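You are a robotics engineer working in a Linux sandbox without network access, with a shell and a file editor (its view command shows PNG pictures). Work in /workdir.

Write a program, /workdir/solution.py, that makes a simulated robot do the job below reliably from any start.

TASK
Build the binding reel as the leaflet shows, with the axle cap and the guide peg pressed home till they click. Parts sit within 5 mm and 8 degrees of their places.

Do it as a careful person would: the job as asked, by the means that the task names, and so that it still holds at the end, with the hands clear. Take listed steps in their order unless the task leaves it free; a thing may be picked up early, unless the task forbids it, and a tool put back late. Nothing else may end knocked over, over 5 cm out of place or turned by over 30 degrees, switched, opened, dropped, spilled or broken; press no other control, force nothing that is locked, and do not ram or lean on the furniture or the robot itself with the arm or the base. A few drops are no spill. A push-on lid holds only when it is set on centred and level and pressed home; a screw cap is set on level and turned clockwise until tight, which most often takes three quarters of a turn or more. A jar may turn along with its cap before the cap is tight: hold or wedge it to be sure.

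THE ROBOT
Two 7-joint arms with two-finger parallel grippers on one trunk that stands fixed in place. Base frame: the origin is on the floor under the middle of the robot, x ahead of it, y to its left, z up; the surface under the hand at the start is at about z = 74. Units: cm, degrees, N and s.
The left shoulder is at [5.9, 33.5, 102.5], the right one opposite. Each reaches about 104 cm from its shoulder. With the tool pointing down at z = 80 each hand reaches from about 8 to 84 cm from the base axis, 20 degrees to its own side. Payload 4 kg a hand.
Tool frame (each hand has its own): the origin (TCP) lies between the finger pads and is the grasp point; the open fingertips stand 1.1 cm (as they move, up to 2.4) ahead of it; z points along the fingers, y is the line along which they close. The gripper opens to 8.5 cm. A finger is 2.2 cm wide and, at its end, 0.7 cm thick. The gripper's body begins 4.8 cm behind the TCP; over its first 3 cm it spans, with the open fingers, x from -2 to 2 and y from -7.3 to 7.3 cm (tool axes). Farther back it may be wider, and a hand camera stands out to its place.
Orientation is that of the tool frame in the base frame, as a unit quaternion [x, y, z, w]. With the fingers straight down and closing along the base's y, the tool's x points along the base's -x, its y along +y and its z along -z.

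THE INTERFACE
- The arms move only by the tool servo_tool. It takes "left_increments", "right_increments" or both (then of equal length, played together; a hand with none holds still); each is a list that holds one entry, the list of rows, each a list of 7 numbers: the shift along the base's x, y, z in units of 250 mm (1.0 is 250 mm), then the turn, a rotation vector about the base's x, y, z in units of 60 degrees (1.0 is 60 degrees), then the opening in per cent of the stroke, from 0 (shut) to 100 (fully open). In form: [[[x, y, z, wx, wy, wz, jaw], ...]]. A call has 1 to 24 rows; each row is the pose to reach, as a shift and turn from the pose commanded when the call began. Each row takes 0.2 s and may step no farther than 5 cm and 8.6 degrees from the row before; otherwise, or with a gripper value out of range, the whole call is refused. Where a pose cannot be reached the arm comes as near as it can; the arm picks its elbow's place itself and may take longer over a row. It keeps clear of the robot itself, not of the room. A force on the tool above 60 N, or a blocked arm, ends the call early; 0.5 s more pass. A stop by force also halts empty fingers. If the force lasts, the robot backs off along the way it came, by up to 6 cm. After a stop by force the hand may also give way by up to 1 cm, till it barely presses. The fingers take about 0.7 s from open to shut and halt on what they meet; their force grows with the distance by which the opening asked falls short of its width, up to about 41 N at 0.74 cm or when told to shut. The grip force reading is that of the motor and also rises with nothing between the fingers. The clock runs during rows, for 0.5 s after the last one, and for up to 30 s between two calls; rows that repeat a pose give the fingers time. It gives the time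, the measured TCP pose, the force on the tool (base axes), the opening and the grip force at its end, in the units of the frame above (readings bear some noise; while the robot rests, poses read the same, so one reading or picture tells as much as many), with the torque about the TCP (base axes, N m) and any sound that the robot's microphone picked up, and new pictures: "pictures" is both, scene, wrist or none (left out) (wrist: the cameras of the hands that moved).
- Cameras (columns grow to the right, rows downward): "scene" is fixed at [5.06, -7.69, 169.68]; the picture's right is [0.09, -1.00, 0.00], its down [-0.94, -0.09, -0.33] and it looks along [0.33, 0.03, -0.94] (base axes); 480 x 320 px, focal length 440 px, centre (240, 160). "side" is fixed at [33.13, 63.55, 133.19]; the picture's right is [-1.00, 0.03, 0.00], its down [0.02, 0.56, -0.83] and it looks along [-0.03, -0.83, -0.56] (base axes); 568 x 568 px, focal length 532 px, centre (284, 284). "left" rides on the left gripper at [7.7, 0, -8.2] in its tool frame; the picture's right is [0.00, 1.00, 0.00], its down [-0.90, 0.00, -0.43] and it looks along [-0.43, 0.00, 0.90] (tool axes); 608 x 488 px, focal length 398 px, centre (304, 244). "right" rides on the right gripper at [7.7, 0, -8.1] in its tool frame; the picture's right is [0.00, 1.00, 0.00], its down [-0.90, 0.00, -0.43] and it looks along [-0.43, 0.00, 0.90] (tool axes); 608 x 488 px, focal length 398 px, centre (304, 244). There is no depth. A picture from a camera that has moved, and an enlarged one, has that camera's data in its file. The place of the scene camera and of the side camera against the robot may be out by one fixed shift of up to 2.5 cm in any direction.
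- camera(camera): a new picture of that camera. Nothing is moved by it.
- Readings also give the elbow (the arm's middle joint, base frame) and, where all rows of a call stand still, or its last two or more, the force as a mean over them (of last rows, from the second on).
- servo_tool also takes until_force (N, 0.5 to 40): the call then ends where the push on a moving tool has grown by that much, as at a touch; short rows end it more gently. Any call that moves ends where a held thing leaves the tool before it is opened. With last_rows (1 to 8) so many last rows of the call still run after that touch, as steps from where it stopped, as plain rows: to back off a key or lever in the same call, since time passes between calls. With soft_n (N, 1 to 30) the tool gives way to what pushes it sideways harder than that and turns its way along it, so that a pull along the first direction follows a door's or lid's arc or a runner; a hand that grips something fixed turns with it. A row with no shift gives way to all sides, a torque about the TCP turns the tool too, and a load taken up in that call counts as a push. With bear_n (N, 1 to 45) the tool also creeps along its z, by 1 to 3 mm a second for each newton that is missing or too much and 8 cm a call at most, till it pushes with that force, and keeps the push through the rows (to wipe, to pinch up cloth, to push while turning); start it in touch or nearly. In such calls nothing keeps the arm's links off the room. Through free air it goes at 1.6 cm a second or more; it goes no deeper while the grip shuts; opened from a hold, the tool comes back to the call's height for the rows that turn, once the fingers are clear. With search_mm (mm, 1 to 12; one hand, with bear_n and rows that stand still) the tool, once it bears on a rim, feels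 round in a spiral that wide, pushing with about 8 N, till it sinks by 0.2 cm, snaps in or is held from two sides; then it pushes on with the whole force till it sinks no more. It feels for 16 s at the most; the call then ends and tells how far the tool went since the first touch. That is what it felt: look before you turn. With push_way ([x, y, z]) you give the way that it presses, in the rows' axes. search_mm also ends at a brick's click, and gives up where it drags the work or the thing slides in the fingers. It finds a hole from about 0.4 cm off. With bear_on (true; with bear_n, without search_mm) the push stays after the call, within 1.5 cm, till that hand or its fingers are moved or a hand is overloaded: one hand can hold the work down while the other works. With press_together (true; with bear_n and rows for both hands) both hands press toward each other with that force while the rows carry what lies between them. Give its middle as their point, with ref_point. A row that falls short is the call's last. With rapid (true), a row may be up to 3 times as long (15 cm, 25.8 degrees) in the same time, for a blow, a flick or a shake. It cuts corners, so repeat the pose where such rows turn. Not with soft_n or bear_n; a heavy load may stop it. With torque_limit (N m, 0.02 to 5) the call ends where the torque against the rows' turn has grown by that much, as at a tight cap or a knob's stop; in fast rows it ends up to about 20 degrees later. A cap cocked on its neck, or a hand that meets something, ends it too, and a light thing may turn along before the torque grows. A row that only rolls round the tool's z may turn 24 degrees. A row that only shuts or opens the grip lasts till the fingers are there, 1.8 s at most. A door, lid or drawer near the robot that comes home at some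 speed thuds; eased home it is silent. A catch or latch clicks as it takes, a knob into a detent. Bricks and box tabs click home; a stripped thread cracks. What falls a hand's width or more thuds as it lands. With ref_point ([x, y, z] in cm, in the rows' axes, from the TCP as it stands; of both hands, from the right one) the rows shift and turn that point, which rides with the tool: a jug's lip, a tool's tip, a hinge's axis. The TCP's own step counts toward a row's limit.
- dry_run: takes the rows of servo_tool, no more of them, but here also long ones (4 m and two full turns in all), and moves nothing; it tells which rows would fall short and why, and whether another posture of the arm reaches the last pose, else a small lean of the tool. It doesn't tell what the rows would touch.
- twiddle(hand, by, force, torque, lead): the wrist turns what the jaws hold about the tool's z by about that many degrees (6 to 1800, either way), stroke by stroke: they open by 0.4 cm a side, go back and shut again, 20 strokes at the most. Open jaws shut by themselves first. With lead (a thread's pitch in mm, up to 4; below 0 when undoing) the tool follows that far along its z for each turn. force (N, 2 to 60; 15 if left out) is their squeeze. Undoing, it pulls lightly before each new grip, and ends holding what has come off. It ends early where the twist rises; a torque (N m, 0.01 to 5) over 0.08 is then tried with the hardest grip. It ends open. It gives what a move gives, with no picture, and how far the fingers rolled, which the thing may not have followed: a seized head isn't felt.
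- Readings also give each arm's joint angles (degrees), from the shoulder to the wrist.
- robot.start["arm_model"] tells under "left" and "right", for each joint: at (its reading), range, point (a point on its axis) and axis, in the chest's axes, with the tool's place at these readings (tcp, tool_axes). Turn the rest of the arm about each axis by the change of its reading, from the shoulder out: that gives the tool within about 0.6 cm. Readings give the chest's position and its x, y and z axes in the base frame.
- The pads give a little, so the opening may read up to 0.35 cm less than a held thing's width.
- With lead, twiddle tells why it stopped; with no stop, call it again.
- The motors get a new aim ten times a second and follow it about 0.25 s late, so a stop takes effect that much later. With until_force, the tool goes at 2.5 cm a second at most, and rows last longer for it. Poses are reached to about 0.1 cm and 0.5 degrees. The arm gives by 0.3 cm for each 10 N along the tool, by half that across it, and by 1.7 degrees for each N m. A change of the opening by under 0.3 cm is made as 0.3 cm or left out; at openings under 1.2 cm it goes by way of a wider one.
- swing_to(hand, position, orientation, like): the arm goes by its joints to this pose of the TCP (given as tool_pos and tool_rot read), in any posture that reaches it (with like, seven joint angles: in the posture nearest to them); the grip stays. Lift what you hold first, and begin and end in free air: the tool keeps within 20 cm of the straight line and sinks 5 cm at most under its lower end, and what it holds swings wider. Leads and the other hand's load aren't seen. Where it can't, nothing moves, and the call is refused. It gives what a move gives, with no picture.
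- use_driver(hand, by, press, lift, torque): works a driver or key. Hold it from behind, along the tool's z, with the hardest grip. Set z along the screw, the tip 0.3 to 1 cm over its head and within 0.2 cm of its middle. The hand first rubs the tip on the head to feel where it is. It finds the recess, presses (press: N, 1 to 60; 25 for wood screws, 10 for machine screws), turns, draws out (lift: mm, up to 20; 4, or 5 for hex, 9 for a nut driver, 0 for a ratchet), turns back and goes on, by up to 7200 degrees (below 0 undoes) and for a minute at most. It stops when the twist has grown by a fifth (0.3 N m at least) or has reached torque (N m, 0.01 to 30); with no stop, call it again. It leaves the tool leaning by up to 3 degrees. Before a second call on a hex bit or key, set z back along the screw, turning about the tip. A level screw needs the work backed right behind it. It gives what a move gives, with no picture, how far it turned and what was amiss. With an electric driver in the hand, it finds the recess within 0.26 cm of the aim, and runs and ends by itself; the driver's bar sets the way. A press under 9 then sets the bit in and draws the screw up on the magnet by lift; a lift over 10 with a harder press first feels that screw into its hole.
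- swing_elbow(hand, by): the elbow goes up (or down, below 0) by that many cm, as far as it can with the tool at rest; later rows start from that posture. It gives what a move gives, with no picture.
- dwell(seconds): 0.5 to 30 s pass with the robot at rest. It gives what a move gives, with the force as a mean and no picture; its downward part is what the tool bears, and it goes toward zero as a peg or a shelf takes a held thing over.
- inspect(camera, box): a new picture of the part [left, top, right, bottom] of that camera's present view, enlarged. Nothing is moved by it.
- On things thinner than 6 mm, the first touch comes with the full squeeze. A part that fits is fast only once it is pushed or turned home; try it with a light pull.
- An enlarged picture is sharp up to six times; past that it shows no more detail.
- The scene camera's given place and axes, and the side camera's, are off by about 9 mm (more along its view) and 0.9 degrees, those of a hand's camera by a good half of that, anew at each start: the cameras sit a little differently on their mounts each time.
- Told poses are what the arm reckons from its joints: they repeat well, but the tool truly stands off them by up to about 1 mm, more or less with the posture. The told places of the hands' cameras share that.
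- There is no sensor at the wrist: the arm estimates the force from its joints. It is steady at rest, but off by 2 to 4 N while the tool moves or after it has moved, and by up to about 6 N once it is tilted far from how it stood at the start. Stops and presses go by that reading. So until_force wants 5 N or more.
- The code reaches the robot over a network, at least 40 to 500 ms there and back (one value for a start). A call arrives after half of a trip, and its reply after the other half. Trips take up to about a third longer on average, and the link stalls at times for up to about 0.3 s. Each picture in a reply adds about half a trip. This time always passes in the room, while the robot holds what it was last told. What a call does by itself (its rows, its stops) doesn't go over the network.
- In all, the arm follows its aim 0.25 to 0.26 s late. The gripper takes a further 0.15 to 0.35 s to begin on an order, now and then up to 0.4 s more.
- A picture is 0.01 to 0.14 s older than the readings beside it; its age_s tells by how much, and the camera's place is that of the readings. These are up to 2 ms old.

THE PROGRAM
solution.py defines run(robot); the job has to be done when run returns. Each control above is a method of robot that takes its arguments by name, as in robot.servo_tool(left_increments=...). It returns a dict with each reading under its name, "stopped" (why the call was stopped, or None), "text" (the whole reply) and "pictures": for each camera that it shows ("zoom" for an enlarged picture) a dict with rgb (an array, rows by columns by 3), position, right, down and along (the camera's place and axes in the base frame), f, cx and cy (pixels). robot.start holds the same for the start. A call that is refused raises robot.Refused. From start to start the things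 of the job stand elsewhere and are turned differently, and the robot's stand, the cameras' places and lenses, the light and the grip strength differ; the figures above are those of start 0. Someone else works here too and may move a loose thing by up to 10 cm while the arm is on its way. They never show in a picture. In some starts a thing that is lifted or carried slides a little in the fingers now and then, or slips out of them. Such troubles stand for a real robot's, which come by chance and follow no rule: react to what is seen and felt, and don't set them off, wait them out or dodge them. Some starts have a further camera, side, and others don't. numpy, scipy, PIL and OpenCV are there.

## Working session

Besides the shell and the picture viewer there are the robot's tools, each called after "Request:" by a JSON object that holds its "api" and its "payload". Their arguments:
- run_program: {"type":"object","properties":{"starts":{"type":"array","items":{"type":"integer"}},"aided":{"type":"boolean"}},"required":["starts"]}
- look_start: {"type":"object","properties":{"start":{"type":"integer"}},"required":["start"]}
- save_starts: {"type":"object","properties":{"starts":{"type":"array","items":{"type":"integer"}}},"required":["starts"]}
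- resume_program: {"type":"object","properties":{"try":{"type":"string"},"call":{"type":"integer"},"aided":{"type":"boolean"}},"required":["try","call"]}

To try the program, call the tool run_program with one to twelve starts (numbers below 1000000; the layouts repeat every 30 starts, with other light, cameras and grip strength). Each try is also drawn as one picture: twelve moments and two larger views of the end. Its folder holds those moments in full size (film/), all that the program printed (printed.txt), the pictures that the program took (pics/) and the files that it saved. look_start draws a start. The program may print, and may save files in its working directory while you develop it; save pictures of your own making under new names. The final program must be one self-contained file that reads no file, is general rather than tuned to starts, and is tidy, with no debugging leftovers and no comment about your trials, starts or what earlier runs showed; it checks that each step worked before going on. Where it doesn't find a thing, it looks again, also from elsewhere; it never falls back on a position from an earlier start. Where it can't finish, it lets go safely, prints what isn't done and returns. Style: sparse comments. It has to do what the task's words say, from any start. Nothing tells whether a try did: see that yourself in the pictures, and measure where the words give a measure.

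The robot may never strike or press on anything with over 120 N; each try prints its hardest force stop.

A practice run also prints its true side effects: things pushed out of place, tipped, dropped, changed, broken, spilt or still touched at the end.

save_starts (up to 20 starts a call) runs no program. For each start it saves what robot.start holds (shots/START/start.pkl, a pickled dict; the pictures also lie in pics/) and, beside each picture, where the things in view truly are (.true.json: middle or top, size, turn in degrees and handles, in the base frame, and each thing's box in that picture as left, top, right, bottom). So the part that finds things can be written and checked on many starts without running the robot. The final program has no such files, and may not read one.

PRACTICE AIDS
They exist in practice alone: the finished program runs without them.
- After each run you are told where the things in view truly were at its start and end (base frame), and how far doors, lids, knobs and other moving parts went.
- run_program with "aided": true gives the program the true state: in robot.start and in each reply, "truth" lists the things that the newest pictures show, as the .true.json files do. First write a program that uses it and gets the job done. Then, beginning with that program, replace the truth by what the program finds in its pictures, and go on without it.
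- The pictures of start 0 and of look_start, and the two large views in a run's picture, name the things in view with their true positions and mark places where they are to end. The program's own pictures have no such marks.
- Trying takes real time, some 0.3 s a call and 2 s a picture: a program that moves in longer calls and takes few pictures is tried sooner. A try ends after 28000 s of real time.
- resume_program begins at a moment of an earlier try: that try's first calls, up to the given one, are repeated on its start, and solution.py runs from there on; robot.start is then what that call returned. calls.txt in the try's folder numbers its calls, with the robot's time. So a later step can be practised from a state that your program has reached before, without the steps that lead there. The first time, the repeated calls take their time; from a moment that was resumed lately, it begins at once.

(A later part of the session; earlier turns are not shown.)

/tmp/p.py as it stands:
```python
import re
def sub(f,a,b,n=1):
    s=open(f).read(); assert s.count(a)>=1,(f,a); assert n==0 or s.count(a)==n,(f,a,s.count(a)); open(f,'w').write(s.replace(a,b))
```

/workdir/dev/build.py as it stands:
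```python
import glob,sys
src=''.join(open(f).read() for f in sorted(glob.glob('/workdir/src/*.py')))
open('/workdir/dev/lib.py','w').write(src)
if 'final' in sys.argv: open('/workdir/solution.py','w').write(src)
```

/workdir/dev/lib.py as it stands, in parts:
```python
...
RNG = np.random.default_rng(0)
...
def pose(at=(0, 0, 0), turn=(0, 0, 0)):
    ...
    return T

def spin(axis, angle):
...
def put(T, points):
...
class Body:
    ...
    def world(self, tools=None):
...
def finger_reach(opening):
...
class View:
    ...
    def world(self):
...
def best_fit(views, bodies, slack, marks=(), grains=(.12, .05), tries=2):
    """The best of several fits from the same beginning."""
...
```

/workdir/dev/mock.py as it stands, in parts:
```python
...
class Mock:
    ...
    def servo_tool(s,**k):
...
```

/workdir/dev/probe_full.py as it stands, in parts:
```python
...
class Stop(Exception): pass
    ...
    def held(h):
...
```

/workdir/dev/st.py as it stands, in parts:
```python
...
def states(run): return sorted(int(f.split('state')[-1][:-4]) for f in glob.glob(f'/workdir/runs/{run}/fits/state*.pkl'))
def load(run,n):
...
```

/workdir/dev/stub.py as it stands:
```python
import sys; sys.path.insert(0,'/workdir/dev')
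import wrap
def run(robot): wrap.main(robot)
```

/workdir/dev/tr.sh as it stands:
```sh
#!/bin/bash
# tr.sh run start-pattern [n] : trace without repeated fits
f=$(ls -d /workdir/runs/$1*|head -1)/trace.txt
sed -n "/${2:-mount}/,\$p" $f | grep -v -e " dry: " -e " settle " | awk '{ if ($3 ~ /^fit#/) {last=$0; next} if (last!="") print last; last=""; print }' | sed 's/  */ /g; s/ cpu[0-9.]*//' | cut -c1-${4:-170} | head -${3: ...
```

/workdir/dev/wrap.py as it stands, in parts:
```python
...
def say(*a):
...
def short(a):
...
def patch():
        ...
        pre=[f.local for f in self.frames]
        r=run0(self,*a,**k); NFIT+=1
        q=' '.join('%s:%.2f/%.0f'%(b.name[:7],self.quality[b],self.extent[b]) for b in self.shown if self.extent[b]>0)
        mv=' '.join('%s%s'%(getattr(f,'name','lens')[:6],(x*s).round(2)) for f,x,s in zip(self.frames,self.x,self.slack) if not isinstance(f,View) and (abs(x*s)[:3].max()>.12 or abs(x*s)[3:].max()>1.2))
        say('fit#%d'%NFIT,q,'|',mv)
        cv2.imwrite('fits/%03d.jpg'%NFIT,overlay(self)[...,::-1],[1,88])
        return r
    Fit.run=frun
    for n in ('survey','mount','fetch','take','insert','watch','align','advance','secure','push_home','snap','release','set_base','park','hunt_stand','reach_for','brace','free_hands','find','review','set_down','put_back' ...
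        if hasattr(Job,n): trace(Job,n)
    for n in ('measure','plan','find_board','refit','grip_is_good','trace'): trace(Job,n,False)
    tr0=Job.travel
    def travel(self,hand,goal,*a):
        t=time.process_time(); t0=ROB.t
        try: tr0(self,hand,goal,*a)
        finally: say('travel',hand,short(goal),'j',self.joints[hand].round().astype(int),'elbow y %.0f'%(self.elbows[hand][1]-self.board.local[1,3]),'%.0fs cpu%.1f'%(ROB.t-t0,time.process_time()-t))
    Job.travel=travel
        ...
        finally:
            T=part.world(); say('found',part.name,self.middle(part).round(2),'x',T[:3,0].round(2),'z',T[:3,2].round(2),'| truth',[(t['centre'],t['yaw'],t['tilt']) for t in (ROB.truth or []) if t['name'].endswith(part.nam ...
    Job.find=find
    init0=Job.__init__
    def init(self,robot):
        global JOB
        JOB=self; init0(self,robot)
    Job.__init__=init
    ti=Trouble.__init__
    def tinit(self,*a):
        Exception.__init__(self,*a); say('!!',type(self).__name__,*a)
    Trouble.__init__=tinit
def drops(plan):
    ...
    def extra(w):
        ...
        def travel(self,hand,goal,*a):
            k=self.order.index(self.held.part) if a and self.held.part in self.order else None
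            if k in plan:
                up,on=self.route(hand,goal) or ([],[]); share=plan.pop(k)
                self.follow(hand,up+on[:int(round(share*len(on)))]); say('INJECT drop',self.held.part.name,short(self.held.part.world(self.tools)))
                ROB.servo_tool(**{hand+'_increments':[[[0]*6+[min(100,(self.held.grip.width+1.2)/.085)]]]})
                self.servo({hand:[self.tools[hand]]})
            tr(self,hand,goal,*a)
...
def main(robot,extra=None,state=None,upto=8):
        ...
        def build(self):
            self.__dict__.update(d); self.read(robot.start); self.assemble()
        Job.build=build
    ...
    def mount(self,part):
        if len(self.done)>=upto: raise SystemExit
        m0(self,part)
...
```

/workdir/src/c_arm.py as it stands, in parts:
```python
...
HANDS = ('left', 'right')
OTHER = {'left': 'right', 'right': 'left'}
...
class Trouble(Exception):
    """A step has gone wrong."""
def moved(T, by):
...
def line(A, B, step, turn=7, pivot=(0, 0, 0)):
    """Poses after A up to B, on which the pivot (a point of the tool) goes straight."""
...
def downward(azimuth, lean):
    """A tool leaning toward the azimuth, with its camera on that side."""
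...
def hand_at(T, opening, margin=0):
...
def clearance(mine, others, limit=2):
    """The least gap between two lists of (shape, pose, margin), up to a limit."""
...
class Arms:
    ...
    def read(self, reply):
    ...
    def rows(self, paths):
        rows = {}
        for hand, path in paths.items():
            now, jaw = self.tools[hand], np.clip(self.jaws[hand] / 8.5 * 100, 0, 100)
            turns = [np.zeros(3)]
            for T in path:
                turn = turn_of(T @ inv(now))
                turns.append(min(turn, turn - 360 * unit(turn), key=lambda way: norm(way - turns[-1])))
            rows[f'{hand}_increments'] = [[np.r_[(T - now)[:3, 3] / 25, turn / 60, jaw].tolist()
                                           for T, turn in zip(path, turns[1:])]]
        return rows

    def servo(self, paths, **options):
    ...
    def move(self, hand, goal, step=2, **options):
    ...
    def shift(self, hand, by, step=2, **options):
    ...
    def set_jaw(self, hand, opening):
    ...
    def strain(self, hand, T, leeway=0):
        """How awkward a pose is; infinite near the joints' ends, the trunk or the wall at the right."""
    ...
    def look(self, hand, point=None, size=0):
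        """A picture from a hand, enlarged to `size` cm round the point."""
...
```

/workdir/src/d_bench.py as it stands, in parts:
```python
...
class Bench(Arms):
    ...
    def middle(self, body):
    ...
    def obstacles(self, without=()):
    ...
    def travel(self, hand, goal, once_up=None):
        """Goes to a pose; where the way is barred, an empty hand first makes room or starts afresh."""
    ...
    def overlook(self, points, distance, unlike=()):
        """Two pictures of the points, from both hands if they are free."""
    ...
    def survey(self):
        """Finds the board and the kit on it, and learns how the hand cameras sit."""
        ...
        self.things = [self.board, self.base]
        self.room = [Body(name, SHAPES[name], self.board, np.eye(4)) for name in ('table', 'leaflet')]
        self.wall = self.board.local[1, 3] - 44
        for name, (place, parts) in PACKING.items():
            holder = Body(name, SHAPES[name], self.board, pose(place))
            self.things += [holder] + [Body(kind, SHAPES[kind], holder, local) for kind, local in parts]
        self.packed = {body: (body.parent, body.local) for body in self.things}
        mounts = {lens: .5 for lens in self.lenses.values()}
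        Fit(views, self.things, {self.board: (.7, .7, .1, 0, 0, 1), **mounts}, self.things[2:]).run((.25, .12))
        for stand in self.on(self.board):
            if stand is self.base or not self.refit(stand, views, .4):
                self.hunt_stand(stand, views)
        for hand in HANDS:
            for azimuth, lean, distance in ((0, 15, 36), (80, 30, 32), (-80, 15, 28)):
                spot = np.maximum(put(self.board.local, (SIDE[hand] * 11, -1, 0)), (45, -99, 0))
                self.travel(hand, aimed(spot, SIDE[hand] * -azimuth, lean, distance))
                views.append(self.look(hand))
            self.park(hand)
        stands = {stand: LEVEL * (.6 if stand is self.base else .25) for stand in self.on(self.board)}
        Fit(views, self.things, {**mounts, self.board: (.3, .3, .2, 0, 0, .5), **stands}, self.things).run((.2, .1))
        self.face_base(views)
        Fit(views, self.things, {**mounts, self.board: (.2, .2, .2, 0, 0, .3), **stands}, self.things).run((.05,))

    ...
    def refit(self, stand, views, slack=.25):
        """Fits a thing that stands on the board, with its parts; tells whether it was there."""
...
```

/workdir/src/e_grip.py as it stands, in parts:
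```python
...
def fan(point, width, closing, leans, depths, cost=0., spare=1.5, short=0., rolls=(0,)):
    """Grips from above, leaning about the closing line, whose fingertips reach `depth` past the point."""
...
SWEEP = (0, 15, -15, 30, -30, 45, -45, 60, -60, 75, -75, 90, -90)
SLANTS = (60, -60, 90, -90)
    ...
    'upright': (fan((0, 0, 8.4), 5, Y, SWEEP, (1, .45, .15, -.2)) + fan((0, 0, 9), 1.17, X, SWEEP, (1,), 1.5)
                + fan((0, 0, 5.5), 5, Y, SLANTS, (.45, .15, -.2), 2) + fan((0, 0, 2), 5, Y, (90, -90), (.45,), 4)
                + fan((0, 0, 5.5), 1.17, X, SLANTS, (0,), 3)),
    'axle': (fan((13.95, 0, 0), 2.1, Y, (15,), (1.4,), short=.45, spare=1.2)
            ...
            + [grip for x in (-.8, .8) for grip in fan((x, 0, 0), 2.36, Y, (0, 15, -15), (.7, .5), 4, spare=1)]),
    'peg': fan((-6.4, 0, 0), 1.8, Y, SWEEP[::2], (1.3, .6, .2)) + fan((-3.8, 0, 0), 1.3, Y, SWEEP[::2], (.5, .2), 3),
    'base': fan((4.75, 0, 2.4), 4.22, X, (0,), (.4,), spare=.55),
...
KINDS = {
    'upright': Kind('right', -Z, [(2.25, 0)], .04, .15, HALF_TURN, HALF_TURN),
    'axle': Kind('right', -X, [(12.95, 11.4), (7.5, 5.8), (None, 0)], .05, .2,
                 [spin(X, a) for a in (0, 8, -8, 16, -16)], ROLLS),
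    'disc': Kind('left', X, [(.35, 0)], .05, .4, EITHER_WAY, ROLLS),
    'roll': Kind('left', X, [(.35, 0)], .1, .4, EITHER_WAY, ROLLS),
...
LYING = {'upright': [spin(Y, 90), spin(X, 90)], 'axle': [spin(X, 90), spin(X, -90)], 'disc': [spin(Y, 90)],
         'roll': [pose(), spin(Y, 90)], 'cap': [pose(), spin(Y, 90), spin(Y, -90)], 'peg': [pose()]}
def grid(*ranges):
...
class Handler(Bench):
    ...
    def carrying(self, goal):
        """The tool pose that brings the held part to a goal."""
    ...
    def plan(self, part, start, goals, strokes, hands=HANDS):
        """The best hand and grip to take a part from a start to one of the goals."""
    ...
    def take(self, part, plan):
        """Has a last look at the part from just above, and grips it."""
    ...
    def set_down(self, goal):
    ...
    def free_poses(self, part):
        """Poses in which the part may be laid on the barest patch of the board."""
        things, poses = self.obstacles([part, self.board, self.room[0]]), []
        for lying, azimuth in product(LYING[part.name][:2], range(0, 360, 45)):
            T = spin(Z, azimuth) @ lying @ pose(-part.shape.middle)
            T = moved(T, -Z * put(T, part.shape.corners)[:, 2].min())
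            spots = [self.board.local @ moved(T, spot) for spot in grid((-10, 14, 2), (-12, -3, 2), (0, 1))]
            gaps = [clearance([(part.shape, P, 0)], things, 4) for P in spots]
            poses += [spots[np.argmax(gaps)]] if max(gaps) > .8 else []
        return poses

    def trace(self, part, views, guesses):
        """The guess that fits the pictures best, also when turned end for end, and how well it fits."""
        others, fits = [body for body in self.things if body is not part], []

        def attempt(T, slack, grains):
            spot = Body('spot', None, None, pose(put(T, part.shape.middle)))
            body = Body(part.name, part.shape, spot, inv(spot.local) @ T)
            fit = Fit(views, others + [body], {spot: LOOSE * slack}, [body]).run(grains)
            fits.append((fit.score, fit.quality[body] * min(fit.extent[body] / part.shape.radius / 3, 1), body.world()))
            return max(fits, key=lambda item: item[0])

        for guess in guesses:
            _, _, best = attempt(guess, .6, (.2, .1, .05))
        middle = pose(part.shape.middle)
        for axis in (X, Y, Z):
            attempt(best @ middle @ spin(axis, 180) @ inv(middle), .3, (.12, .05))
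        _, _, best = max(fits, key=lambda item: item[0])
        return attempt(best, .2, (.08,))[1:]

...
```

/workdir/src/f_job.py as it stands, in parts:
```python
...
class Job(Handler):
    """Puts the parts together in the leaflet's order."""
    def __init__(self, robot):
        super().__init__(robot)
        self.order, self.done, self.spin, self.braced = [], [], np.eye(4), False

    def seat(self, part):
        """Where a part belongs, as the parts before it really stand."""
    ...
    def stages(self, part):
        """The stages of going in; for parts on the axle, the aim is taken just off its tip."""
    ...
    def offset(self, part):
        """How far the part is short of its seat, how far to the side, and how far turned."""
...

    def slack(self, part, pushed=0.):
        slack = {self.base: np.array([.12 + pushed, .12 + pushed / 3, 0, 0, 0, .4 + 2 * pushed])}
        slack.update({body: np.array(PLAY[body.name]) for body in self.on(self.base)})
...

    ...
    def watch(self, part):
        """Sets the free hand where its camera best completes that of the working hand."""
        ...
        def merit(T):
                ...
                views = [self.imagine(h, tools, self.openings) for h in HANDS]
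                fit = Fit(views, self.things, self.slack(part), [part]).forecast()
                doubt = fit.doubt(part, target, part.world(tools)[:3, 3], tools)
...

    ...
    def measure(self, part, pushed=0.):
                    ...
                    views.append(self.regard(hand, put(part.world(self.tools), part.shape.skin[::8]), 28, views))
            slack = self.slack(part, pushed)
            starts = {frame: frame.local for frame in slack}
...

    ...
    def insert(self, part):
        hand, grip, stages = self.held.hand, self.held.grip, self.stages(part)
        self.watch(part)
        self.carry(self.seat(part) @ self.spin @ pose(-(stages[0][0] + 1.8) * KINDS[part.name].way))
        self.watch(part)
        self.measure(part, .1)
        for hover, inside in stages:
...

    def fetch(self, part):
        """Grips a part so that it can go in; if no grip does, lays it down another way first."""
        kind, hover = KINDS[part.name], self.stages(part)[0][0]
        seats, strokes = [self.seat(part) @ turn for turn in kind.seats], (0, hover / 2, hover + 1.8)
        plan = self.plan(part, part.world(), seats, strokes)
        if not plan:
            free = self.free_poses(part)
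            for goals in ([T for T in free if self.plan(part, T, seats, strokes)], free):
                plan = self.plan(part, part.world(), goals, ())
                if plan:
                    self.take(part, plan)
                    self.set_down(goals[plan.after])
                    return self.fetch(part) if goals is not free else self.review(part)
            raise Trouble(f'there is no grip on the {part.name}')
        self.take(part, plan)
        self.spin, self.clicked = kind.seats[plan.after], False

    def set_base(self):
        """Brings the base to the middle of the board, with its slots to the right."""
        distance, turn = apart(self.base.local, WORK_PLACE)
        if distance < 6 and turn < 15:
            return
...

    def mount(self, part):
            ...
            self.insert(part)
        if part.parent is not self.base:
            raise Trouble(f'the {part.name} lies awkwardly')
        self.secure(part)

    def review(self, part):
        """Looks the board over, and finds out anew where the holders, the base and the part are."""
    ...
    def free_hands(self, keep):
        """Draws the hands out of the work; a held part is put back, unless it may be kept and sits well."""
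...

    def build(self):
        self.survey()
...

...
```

```bash
cd /workdir; cat > /tmp/q.py <<'E'
exec(open('/tmp/p.py').read())
A,B,G,J=('src/c_arm.py','src/d_bench.py','src/e_grip.py','src/f_job.py')
sub(G,"product(LYING[part.name][:2], range(0, 360, 45))","product(LYING[part.name], range(0, 360, 45))")
sub(G,"+ fan((-3.8, 0, 0), 1.3, Y, SWEEP[::2], (.5, .2), 3),","+ fan((-3.8, 0, 0), 1.3, Y, SWEEP[::2], (.5, .2), 3, .8),")
sub(G,"fan((0, 0, 5.5), 1.17, X, SLANTS, (0,), 3)","fan((0, 0, 5.5), 1.17, X, SLANTS, (0,), 3, .8)")
sub(G,"fan((0, 0, 5.5), 5, Y, SLANTS, (.45, .15, -.2), 2) + fan((0, 0, 2), 5, Y, (90, -90), (.45,), 4)","fan((0, 0, 5.5), 5, Y, SLANTS, (.45, .15, -.2), 2, 1) + fan((0, 0, 2), 5, Y, (90, -90), (.45,), 4, 1)")
sub(J,'''        self.watch(part)
        self.carry(self.seat''','''        self.watch(part)
        if not self.refit(self.base, [self.look(OTHER[hand])], .1):
            raise Trouble('the base is not where it was')
        self.carry(self.seat''')
E
python3 /tmp/q.py; python3 dev/build.py; cat >> dev/wrap.py <<'E'
def topple(plan):
    """plan: {index: (x, y, tilt axis, angle)}: carries the part there on the board, tilts it and lets go, once"""
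    def extra(w):
        ca=Job.carry
        def carry(self,goal):
            k=self.order.index(self.held.part) if self.held.part in self.order else None
            if k in plan:
                x,y,axis,ang,floor=plan.pop(k); part=self.held.part; hand=self.held.hand
                L=inv(self.board.local)@part.world(self.tools); L=spin(axis,ang)@moved(L,-put(L,part.shape.middle)); L=moved(L,(x,y,floor+1-put(L,part.shape.corners)[:,2].min()))
                self.travel(hand,self.carrying(self.board.local@L)); say('INJECT drop',part.name,short(part.world(self.tools)))
                ROB.servo_tool(**{hand+'_increments':[[[0]*6+[min(100,(self.held.grip.width+3)/.085)]]]})
                self.servo({hand:[self.tools[hand]]})
            ca(self,goal)
        Job.carry=carry
    return extra
E
python3 -c "
import sys; sys.path.insert(0,'dev')
from st import *
for r in ('024_start0','025_start10','025_start14'): print(r,[(n,len(load(r,n).done)) for n in states(r)])"
```

```text
024_start0 []
025_start10 [(36, 0), (70, 1), (105, 2), (121, 2), (145, 2), (228, 2), (256, 2), (258, 3), (268, 3), (289, 3), (304, 3), (325, 3), (363, 4), (379, 4), (402, 4), (433, 5), (472, 6), (535, 7), (590, 8)]
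025_start14 [(36, 0), (65, 1), (91, 2), (137, 2), (171, 2), (242, 3), (284, 4), (317, 5), (353, 6), (369, 6), (402, 6), (577, 7), (599, 7), (623, 7), (688, 8)]
```

```bash
cd /workdir; python3 dev/build.py; tail -18 dev/wrap.py | head -5; cat > solution.py <<'E'
import sys; sys.path.insert(0,'/workdir/dev')
import wrap
from lib import *
def run(robot): wrap.main(robot,wrap.topple({3:(-14,-1,Y,-45,0)}),('025_start14',242),upto=4)
E
```

```text
    """dev only: which of the saved starts this is"""
    for f in glob.glob('/workdir/shots/*/start.pkl'):
        if pickle.load(open(f,'rb'))['left_tool_pos']==robot.start['left_tool_pos']: return int(f.split('/')[-2])
def topple(plan):
    """plan: {index: (x, y, tilt axis, angle)}: carries the part there on the board, tilts it and lets go, once"""
```

Request:
{"api": "resume_program", "payload": {"try": "025_start14", "call": 242, "aided": true}}

```text
start 14: the program ran to its end; ended at 332 s after 46 calls; force stops 0; side effects: none; picture: runs/028_start14/film.png
truly, at the start (base frame, cm): reel base middle [53.3, 0.9, 76.1], turned -89.0 degrees; reel upright middle [57.0, -17.2, 80.8], turned -89.0 degrees; reel upright middle [57.0, -22.8, 80.8], turned -89.0 degrees; crank axle middle [41.0, -18.7, 79.0], turned -88.0 degrees; reel disc middle [56.5, 25.0, 79.6], turned 3.0 degrees; reel disc middle [56.6, 21.0, 79.6], turned 3.0 degrees; coral binding roll middle [40.5, 25.8, 78.3], turned 64.0 degrees; axle cap middle [40.6, 17.8, 76.8], turned 169.0 degrees; guide peg middle [38.7, 5.8, 79.0], turned -89.0 degrees; disc holder middle [56.5, 23.0, 76.1], turned -89.0 degrees; roll rest middle [40.6, 21.8, 75.3], turned -89.0 degrees; axle rest middle [41.0, -17.2, 78.0], turned -89.0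 degrees; peg holder middle [38.7, 5.8, 75.8], turned -89.0 degrees; upright holder middle [57.0, -20.0, 75.6], turned -89.0 degrees; blue project board middle [48.3, 1.9, 74.4], turned -89.0 degrees; binding reel leaflet middle [78.9, -10.2, 87.3], turned -88.0 degrees
truly, at the end (base frame, cm): reel base middle [53.3, 0.9, 76.1], turned -89.0 degrees; reel upright middle [53.3, -1.1, 81.0], turned -89.0 degrees; reel upright middle [53.3, -6.5, 81.0], turned -89.0 degrees; crank axle middle [53.3, -2.9, 82.7], turned -148.0 degrees; reel disc middle [56.5, 25.0, 79.7], turned 167.0 degrees; reel disc middle [53.3, -0.2, 84.5], turned -77.0 degrees; coral binding roll middle [40.5, 25.8, 78.3], turned 64.0 degrees; axle cap middle [40.6, 17.8, 76.8], turned 169.0 degrees; guide peg middle [38.7, 5.8, 79.0], turned -89.0 degrees; upright holder middle [57.0, -20.0, 75.6], turned -90.0 degrees; axle rest middle [40.9, -17.2, 78.0], turned -89.0 degrees; blue project board middle [48.3, 1.9, 74.4], turned -89.0 degrees; binding reel leaflet middle [78.9, -10.2, 87.3], turned -88.0 degrees; peg holder middle [38.7, 5.8, 75.8], turned -89.0 degrees; disc holder middle [56.5, 23.0, 76.1], turned -89.0 degrees; roll rest middle [40.6, 21.8, 75.3], turned -89.0 degrees
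calls 288 t 332 real 113 cpu 6 done 4
```

```bash
cd /workdir; bash dev/tr.sh 028_start14 mount 70 200
```

```text
 242 0.0 mount disc
 242 0.0 fetch disc
 242 0.0 plan disc P[-19. 8.5 4.9] lean180 cam-0 . (0 3.15 8.10) -> plan(left c0.0 w0.6)
 242 0.0 take disc plan(left c0.0 w0.6)
 243 274.8 park left
 247 283.6 travel left P[-19. 8.5 19.4] lean0 cam90 j [ 13 34 -1 80 1 67 -14] elbow y 26 9s
 248 283.6 fit#2 disc ho:0.98/31 disc:0.98/27 disc:0.97/30 | 
 248 283.6 refit disc holder . -> True
 248 283.6 fit#3 disc:0.96/22 disc ho:0.98/31 | 
 250 287.9 servo {'until_force': 9} l [-20.04 3.51 10.43] F[ 1. -0. -1.]
 252 290.0 jaw left -0.66 -> 0.59
 252 290.0 insert disc
 252 290.0 watch disc
 257 298.1 fit#5 base:0.95/53 upright:0.94/23 upright:0.94/22 axle:0.40/38 | 
 257 298.1 refit base . 0.10 -> True
 260 302.4 travel left P[-17.9 -1. 8.2] lean45 cam90 j [-32 48 -30 112 -38 40 42] elbow y 48 4s
 260 302.4 INJECT drop disc P[-13.9 -1. 4.4] lean135 cam-0
 262 305.1 carry P[-6. 5. 9.9] lean180 cam0
 265 306.3 fit#8 disc:0.14/12 | 
 265 306.3 grip_is_good -> True
 266 309.5 travel left P[-5.9 5. 15.4] lean0 cam90 j [ 28 38 1 80 0 62 -29] elbow y 19 4s
 266 309.5 watch disc
 268 309.5 fit#9 base:1.00/46 upright:0.98/23 axle:0.71/19 disc:0.96/57 | grip[-0.04 0.01 0.09 2.4 -0.94 1.53]
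 268 309.5 measure disc 0.10 -> (8.49 0.59 4.92)
 268 309.5 align disc 6.30
 275 315.6 fit#10 base:0.99/47 upright:0.97/36 upright:0.67/1 axle:0.72/22 disc:0.97/56 | 
 275 315.6 measure disc -> (6.22 0.01 0.31)
 275 315.6 brace .
 275 315.6 reach_for . axle [-0.01 1. -0. ] 0.13 .
 277 318.8 travel right P[14.1 5. 11.2] lean28 cam-0 j [ 13 38 9 98 -45 51 -64] elbow y -30 3s
 278 319.8 reach_for -> right
 279 320.9 servo {'until_force': 8} r [10.99 0.06 11.15] F[1. 0. 1.]
 279 320.9 advance disc 0
 280 323.1 servo {'until_force': 8} l [-4.09 0.03 15.88] F[ 1. -0. -0.]
 281 327.1 servo {'until_force': 8} l [ 0.94 0.01 15.87] F[ 1. -1. -1.]
 283 327.1 fit#11 base:1.00/38 upright:0.97/5 upright:0.92/28 axle:0.84/31 disc:0.94/17 | axle[ 0.1 -0. -0.01 1.89 -0.01 -0.11] grip[ 0.03 -0.03 -0.16 -0.17 0.17 -0.16]
 283 327.1 measure disc 0.10 -> (-0.14 0.18 0.34)
 283 327.1 advance -> -0.14
 283 327.1 release
 286 331.6 secure disc
 288 331.6 fit#12 base:0.99/45 upright:0.97/7 upright:0.91/25 axle:0.75/30 disc:0.95/35 | 
 288 331.6 measure disc 0.10 -> (-0.12 0.09 0.21)
```

```bash
cd /workdir; python3 - <<'E'
exec(open('/tmp/p.py').read())
sub('dev/wrap.py',"ROB.servo_tool(**{hand+'_increments':[[[0]*6+[min(100,(self.held.grip.width+3)/.085)]]]})","b=-self.tools[hand][:3,2]/25; self.read(ROB.servo_tool(**{hand+'_increments':[[[0]*6+[min(100,(self.held.grip.width+3)/.085)]]*4+[[*(b*k).tolist(),0,0,0,min(100,(self.held.grip.width+3)/.085)] for k in range(1,9)]]}))")
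E
```

```text
(no output)
```

Request:
{"api": "resume_program", "payload": {"try": "025_start14", "call": 242, "aided": true}}

```text
start 14: the program ran to its end; ended at 450 s after 124 calls; force stops 0; side effects: none; picture: runs/029_start14/film.png
truly, at the start (base frame, cm): reel base middle [53.3, 0.9, 76.1], turned -89.0 degrees; reel upright middle [57.0, -17.2, 80.8], turned -89.0 degrees; reel upright middle [57.0, -22.8, 80.8], turned -89.0 degrees; crank axle middle [41.0, -18.7, 79.0], turned -88.0 degrees; reel disc middle [56.5, 25.0, 79.6], turned 3.0 degrees; reel disc middle [56.6, 21.0, 79.6], turned 3.0 degrees; coral binding roll middle [40.5, 25.8, 78.3], turned 64.0 degrees; axle cap middle [40.6, 17.8, 76.8], turned 169.0 degrees; guide peg middle [38.7, 5.8, 79.0], turned -89.0 degrees; disc holder middle [56.5, 23.0, 76.1], turned -89.0 degrees; roll rest middle [40.6, 21.8, 75.3], turned -89.0 degrees; axle rest middle [41.0, -17.2, 78.0], turned -89.0 degrees; peg holder middle [38.7, 5.8, 75.8], turned -89.0 degrees; upright holder middle [57.0, -20.0, 75.6], turned -89.0 degrees; blue project board middle [48.3, 1.9, 74.4], turned -89.0 degrees; binding reel leaflet middle [78.9, -10.2, 87.3], turned -88.0 degrees
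truly, at the end (base frame, cm): reel base middle [53.3, 0.9, 76.1], turned -89.0 degrees; reel upright middle [53.3, -1.1, 81.0], turned -89.0 degrees; reel upright middle [53.3, -6.6, 81.0], turned -89.0 degrees; crank axle middle [53.3, -3.0, 82.7], turned -173.0 degrees; reel disc middle [56.5, 25.0, 79.7], turned -26.0 degrees; reel disc middle [53.2, -0.2, 84.5], turned -179.0 degrees; coral binding roll middle [40.5, 25.8, 78.4], turned 180.0 degrees; axle cap middle [40.6, 17.8, 76.8], turned 5.0 degrees; guide peg middle [38.7, 5.8, 79.0], turned -89.0 degrees; blue project board middle [48.3, 1.9, 74.4], turned -89.0 degrees; upright holder middle [57.0, -20.0, 75.6], turned -90.0 degrees; peg holder middle [38.7, 5.8, 75.8], turned -89.0 degrees; disc holder middle [56.5, 23.0, 76.1], turned -90.0 degrees; axle rest middle [40.9, -17.2, 78.0], turned -89.0 degrees; roll rest middle [40.5, 21.8, 75.3], turned -90.0 degrees; binding reel leaflet middle [78.9, -10.2, 87.3], turned -88.0 degrees
Trying again: the disc slipped from the fingers
Trying again: the disc was not gripped
calls 366 t 449 real 255 cpu 24 done 4
```

```bash
cd /workdir; bash dev/tr.sh 029_start14 INJECT 90 200 | grep -v -e "travel" -e park -e refit
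```

```text
 261 303.0 INJECT drop disc P[-13.9 -1. 4.4] lean135 cam-1
 263 307.9 !! Trouble the disc slipped from the fingers
 263 307.9 free_hands
 264 309.5 release
 271 318.6 review disc
 278 324.7 fit#7 base:0.88/157 upright:0.98/48 upright:0.91/40 axle:0.48/60 | 
 278 324.7 fit#9 upright:1.00/83 | 
 278 324.7 fit#11 axle re:0.78/137 | 
 278 324.7 fit#13 disc ho:0.98/57 disc:0.93/70 | 
 278 324.7 fit#15 roll re:0.66/125 roll:0.85/70 cap:0.95/28 | 
 278 324.7 fit#17 peg hol:0.93/42 peg:0.93/28 | 
 278 324.7 find disc . .
 278 324.7 fit#29 disc:0.83/102 | 
 278 324.7 trace disc . . -> (0.85 P[-15.5 -0.8 1. ] lean84 cam-92)
 285 335.6 fit#39 disc:0.94/85 | 
 285 335.6 trace disc . . -> (0.94 P[-15.3 -0.9 0.8] lean88 cam91)
 285 335.6 found disc [47.21 17.07 75.66] x [0.1 0. 1. ] z [ 0.32 -0.95 -0.03] | truth [([56.5, 25.0, 79.7], -26.0, 90), ([47.2, 17.2, 75.5], 90.0, 175)]
 285 335.6 mount disc
 285 335.6 fetch disc
 285 335.6 plan disc P[-15.3 -0.9 0.7] lean88 cam91 . (0 3.15 8.10) -> plan(left c3.0 w8.1)
 285 335.6 take disc plan(left c3.0 w8.1)
 295 355.4 fit#41 disc:0.94/44 | spot[ 0.14 -0.14 0. 0. 0. -0.06]
 295 355.4 fit#42 disc:0.94/44 | 
 297 359.5 servo {'until_force': 9} l [-17.58 -3.58 2.02] F[ 0. -0. 1.]
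 302 365.0 !! Trouble the disc was not gripped
 302 365.0 free_hands
 308 372.7 review disc
 315 379.2 fit#44 base:0.85/169 upright:0.97/39 upright:0.93/37 axle:0.47/75 | 
 315 379.2 fit#46 upright:0.99/111 | 
 315 379.2 fit#48 axle re:0.82/144 | 
 315 379.2 fit#50 disc ho:0.93/65 disc:0.86/74 | 
 315 379.2 fit#52 roll re:0.66/124 roll:0.87/68 cap:0.99/28 | 
 315 379.2 fit#54 peg hol:0.90/41 peg:0.85/25 | 
 315 379.2 find disc . .
 315 379.2 fit#66 disc:0.95/95 | 
 315 379.2 trace disc . . -> (0.96 P[-14.5 -1.4 1.2] lean92 cam-91)
 323 392.2 fit#76 disc:0.91/82 | 
 323 392.2 trace disc . . -> (0.92 P[-14.7 -1.5 0.9] lean88 cam-89)
 323 392.2 found disc [46.57 16.44 75.68] x [-0.1 -0. -1. ] z [ 0.37 0.93 -0.04] | truth [([56.5, 25.0, 79.7], -26.0, 90), ([46.6, 16.5, 75.5], 92.0, 174)]
 323 392.2 mount disc
 323 392.2 fetch disc
 323 392.2 plan disc P[-14.7 -1.5 0.8] lean88 cam-89 . (0 3.15 8.10) -> plan(left c3.0 w8.1)
 323 392.2 take disc plan(left c3.0 w8.1)
 333 411.5 fit#78 disc:0.94/44 | spot[ 0.2 -0.07 0. 0. 0. -0.26]
 333 411.5 fit#79 disc:0.93/44 | 
 335 415.7 servo {'until_force': 9} l [-17.01 -4.36 1.96] F[ 0. -1. 1.]
 337 417.6 jaw left 6.75 -> 8.07
 337 417.6 insert disc
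 337 417.6 watch disc
 340 421.2 fit#81 base:0.99/73 upright:0.92/13 upright:1.00/9 axle:0.45/45 | 
 340 421.2 carry P[-5.9 4.9 9.9] lean165 cam0
 343 422.7 fit#84 disc:0.11/35 | 
 343 422.7 grip_is_good -> True
 345 428.0 watch disc
 347 428.0 fit#85 base:0.98/56 upright:0.96/16 axle:0.70/13 disc:0.96/78 | 
 347 428.0 measure disc 0.10 -> (7.78 0.06 0.93)
 347 428.0 align disc 6.30
 353 433.5 fit#86 base:0.96/44 upright:0.98/23 upright:0.77/1 axle:0.76/14 disc:0.95/76 | 
 353 433.5 measure disc -> (6.20 0.03 0.14)
 353 433.5 brace .
```

```bash
cd /workdir; cat > /tmp/q.py <<'E'
exec(open('/tmp/p.py').read())
A,B,G,J=('src/c_arm.py','src/d_bench.py','src/e_grip.py','src/f_job.py')
sub(B,"{self.board: (.7, .7, .1, 0, 0, 1), **mounts}","{self.board: (.7, .7, 0, 0, 0, 1), **mounts}")
sub(B,"self.board: (.3, .3, .2, 0, 0, .5)","self.board: (.3, .3, 0, 0, 0, .5)")
sub(B,"self.board: (.2, .2, .2, 0, 0, .3)","self.board: (.2, .2, 0, 0, 0, .3)")
sub(G,'''    def trace(self, part, views, guesses):''','''    def nudge(self, part):
        """Drags a part out of a tight corner, under the shut fingertips."""
        P, things, free = part.world(), self.obstacles([part]), self.free_poses(part)
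        skin = put(P, part.shape.skin)
        crest = RNG.permutation(skin[skin[:, 2] > skin[:, 2].max() - .15])[:8]
        touches = [(hand, moved(downward(azimuth, lean), point) @ pose(-Z * finger_reach(0)))
                   for hand, point, azimuth, lean in product(HANDS, crest, range(0, 360, 30), (0, 20, 40))]
        touches.sort(key=lambda touch: self.strain(*touch) + norm(touch[1][:2, 3] - self.middle(part)[:2]) / 4)
        touches = [(hand, T) for hand, T in touches if self.strain(hand, T) < 4
                   and min(clearance(hand_at(T @ pose(-Z * d), 0), things, .3) for d in (.3, 3, 7)) > .15]
        ways = [put(spin(Z, heading), X) for heading in RNG.permutation(range(0, 360, 30))]
        ways = [way for way in ways if all(clearance([(part.shape, moved(P, way * d + Z * .4), 0)], things, .1) > -.1
                                           for d in (1, 2, 3, 4))]
        ways.sort(key=lambda way: not self.plan(part, moved(P, way * 4), free, ()))
        for way, (hand, T) in product(ways, touches):
            if min(clearance(hand_at(moved(T, way * d + Z * .3), 0), things, .3) for d in (1.5, 3, 4.5)) > .15:
                self.set_jaw(hand, 0)
                self.travel(hand, T @ pose(-Z * 7))
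                self.move(hand, moved(T, Z * 1.2))
                self.shift(hand, -Z * 1.6, .15, until_force=6)
                self.servo({hand: line(self.tools[hand], moved(self.tools[hand], way * 4.5), .25)},
                           bear_n=7, push_way=[0, 0, -1])
                self.shift(hand, Z * .5 - T[:3, 2] * 7)
                return

    def trace(self, part, views, guesses):''')
s=open(J).read()
a=s.index("    def fetch(self"); b=s.index("    def set_base(")
s=s[:a]+'''    def fetch(self, part):
        """Grips a part so that it can go in; if no grip does, lays it another way instead."""
        kind, hover = KINDS[part.name], self.stages(part)[0][0]
        seats, strokes = [self.seat(part) @ turn for turn in kind.seats], (0, hover / 2, hover + 1.8)
        plan = self.plan(part, part.world(), seats, strokes)
        if plan:
            self.take(part, plan)
            self.spin, self.clicked = kind.seats[plan.after], False
            return
        free = self.free_poses(part)
        for goals in ([T for T in free if self.plan(part, T, seats, strokes)], free):
            plan = self.plan(part, part.world(), goals, ())
            if plan:
                self.take(part, plan)
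                self.set_down(goals[plan.after])
                break
        else:
            self.nudge(part)
        raise Trouble(f'the {part.name} lay awkwardly')

'''+s[b:]
s=s.replace('''        if part.parent is not self.base:
            raise Trouble(f'the {part.name} lies awkwardly')
''','')
s=s.replace("def slack(self, part, pushed=0.)","def slack(self, pushed=0.)").replace("self.slack(part, pushed)","self.slack(pushed)").replace("self.slack(part)","self.slack()")
a=s.index("    def build(self")
s=s[:a]+'''    def misfits(self):
        """Looks the whole reel over; gives the parts that do not seem to be in their places."""
        views = self.overlook(put(self.base.world(), grid((-7, 12, 3), (-6, 7, 4), (3, 14, 5))), 32)
        fit = best_fit(views, self.things, self.slack(.1))
        return [part for part in self.order if max(self.offset(part)[:2]) > .45 or self.offset(part)[2] > 7
                or (fit.quality[part] < .4 and fit.extent[part] > 2 * part.shape.radius)]

    def persist(self, part):
        """Mounts a part; after each setback, takes stock and goes on from there."""
        self.setbacks, self.clicked = 0, part in self.done
        self.done -= {part}
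        while part not in self.done:
            try:
                if self.setbacks:
                    self.free_hands(keep=self.setbacks % 2)
                    self.review(part)
                self.mount(part)
                self.done.add(part)
            except Exception as trouble:
                self.setbacks += 1
                if self.setbacks > 11:
                    raise
                print(f'Trying again: {trouble}')

    def build(self):
        self.survey()
        uprights, axle, discs, roll, cap, peg = ([b for b in self.things if b.name == name]
                                                 for name in ('upright', 'axle', 'disc', 'roll', 'cap', 'peg'))
        self.order = uprights + axle + discs[:1] + roll + discs[1:] + cap + peg
        self.assemble()

    def assemble(self):
        for part in self.order[len(self.done):]:
            self.persist(part)
        for part in self.misfits():
            self.persist(part)


def run(robot):
    job = Job(robot)
    try:
        job.build()
        print('The reel is built.')
    except Exception as trouble:
        missing = [part.name for part in job.order if part not in job.done]
        print(f'Stopped: {trouble}. Not fitted:', ', '.join(missing) or ('none' if job.order else 'all parts'))
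    for _ in range(3):
        try:
            return job.free_hands(keep=False)
        except Exception as trouble:
            print(f'The hands are not clear: {trouble}')
'''
s=s.replace("self.order, self.done, self.spin, self.braced = [], [], np.eye(4), False","self.order, self.done, self.spin, self.braced = [], set(), np.eye(4), False")
open(J,'w').write(s)
W='dev/wrap.py'
sub(W,"self.__dict__.update(d); self.read","self.__dict__.update(d); self.done=set(self.done); self.read")
sub(W,"if len(self.done)>=upto: raise SystemExit","if len(self.done)>=upto and upto<8: raise SystemExit")
sub(W,"'put_back','carry')","'put_back','carry','nudge','misfits')")
sub(W,"    ti=Trouble.__init__","""    mf=Job.misfits
    def misfits(self):
        r=mf(self); say('misfits',[p.name for p in r],*[p.name[:4]+short(self.offset(p)) for p in self.order]); return r
    Job.misfits=misfits
    import builtins
    def pr(*a):
        e=sys.exc_info()[1]
        if e is not None and not isinstance(e,Trouble): say('BUG',traceback.format_exc()); builtins.print('BUG',traceback.format_exc()[-300:])
        builtins.print(*a)
    lib.print=pr
    ti=Trouble.__init__""")
E
python3 /tmp/q.py; python3 dev/build.py; python3 dev/mock.py 0 7; tail -12 /tmp/mock0.txt | cut -c1-200
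```

```text
The reel is built.
0 board [37. -6.] done 8 t 306 real 20
The reel is built.
7 board [57. -5.] done 8 t 291 real 21
 325  289.7       servo {} l [-4.5  -5.8   8.87] F[0. 0. 0.]
 326  290.4    release
 328  292.4   secure peg
 330  292.4    measure peg 0.10 -> (0.00 0.00 0.00) cpu0.0
 330  292.4  misfits
 338  299.6  misfits -> . cpu0.7
 338  299.6  misfits [] upri(-0.10 0.00 0.00) upri(-0.10 0.00 0.00) axle(0.00 0.05 0.00) disc(-0.00 0.10 0.00) roll(-0.00 0.15 0.00) disc(0.00 0.10 0.00) cap(-0.00 0.00 0.00) peg(0.00 0.00 0.00)
 338  299.6  free_hands
 338  299.6   park left
 340  302.1   park -> True cpu0.0
 340  302.1   park right
 343  306.1   park -> True cpu0.0
```

```bash
cd /workdir; cp dev/stub.py solution.py; python3 dev/build.py
```

```text
(no output)
```

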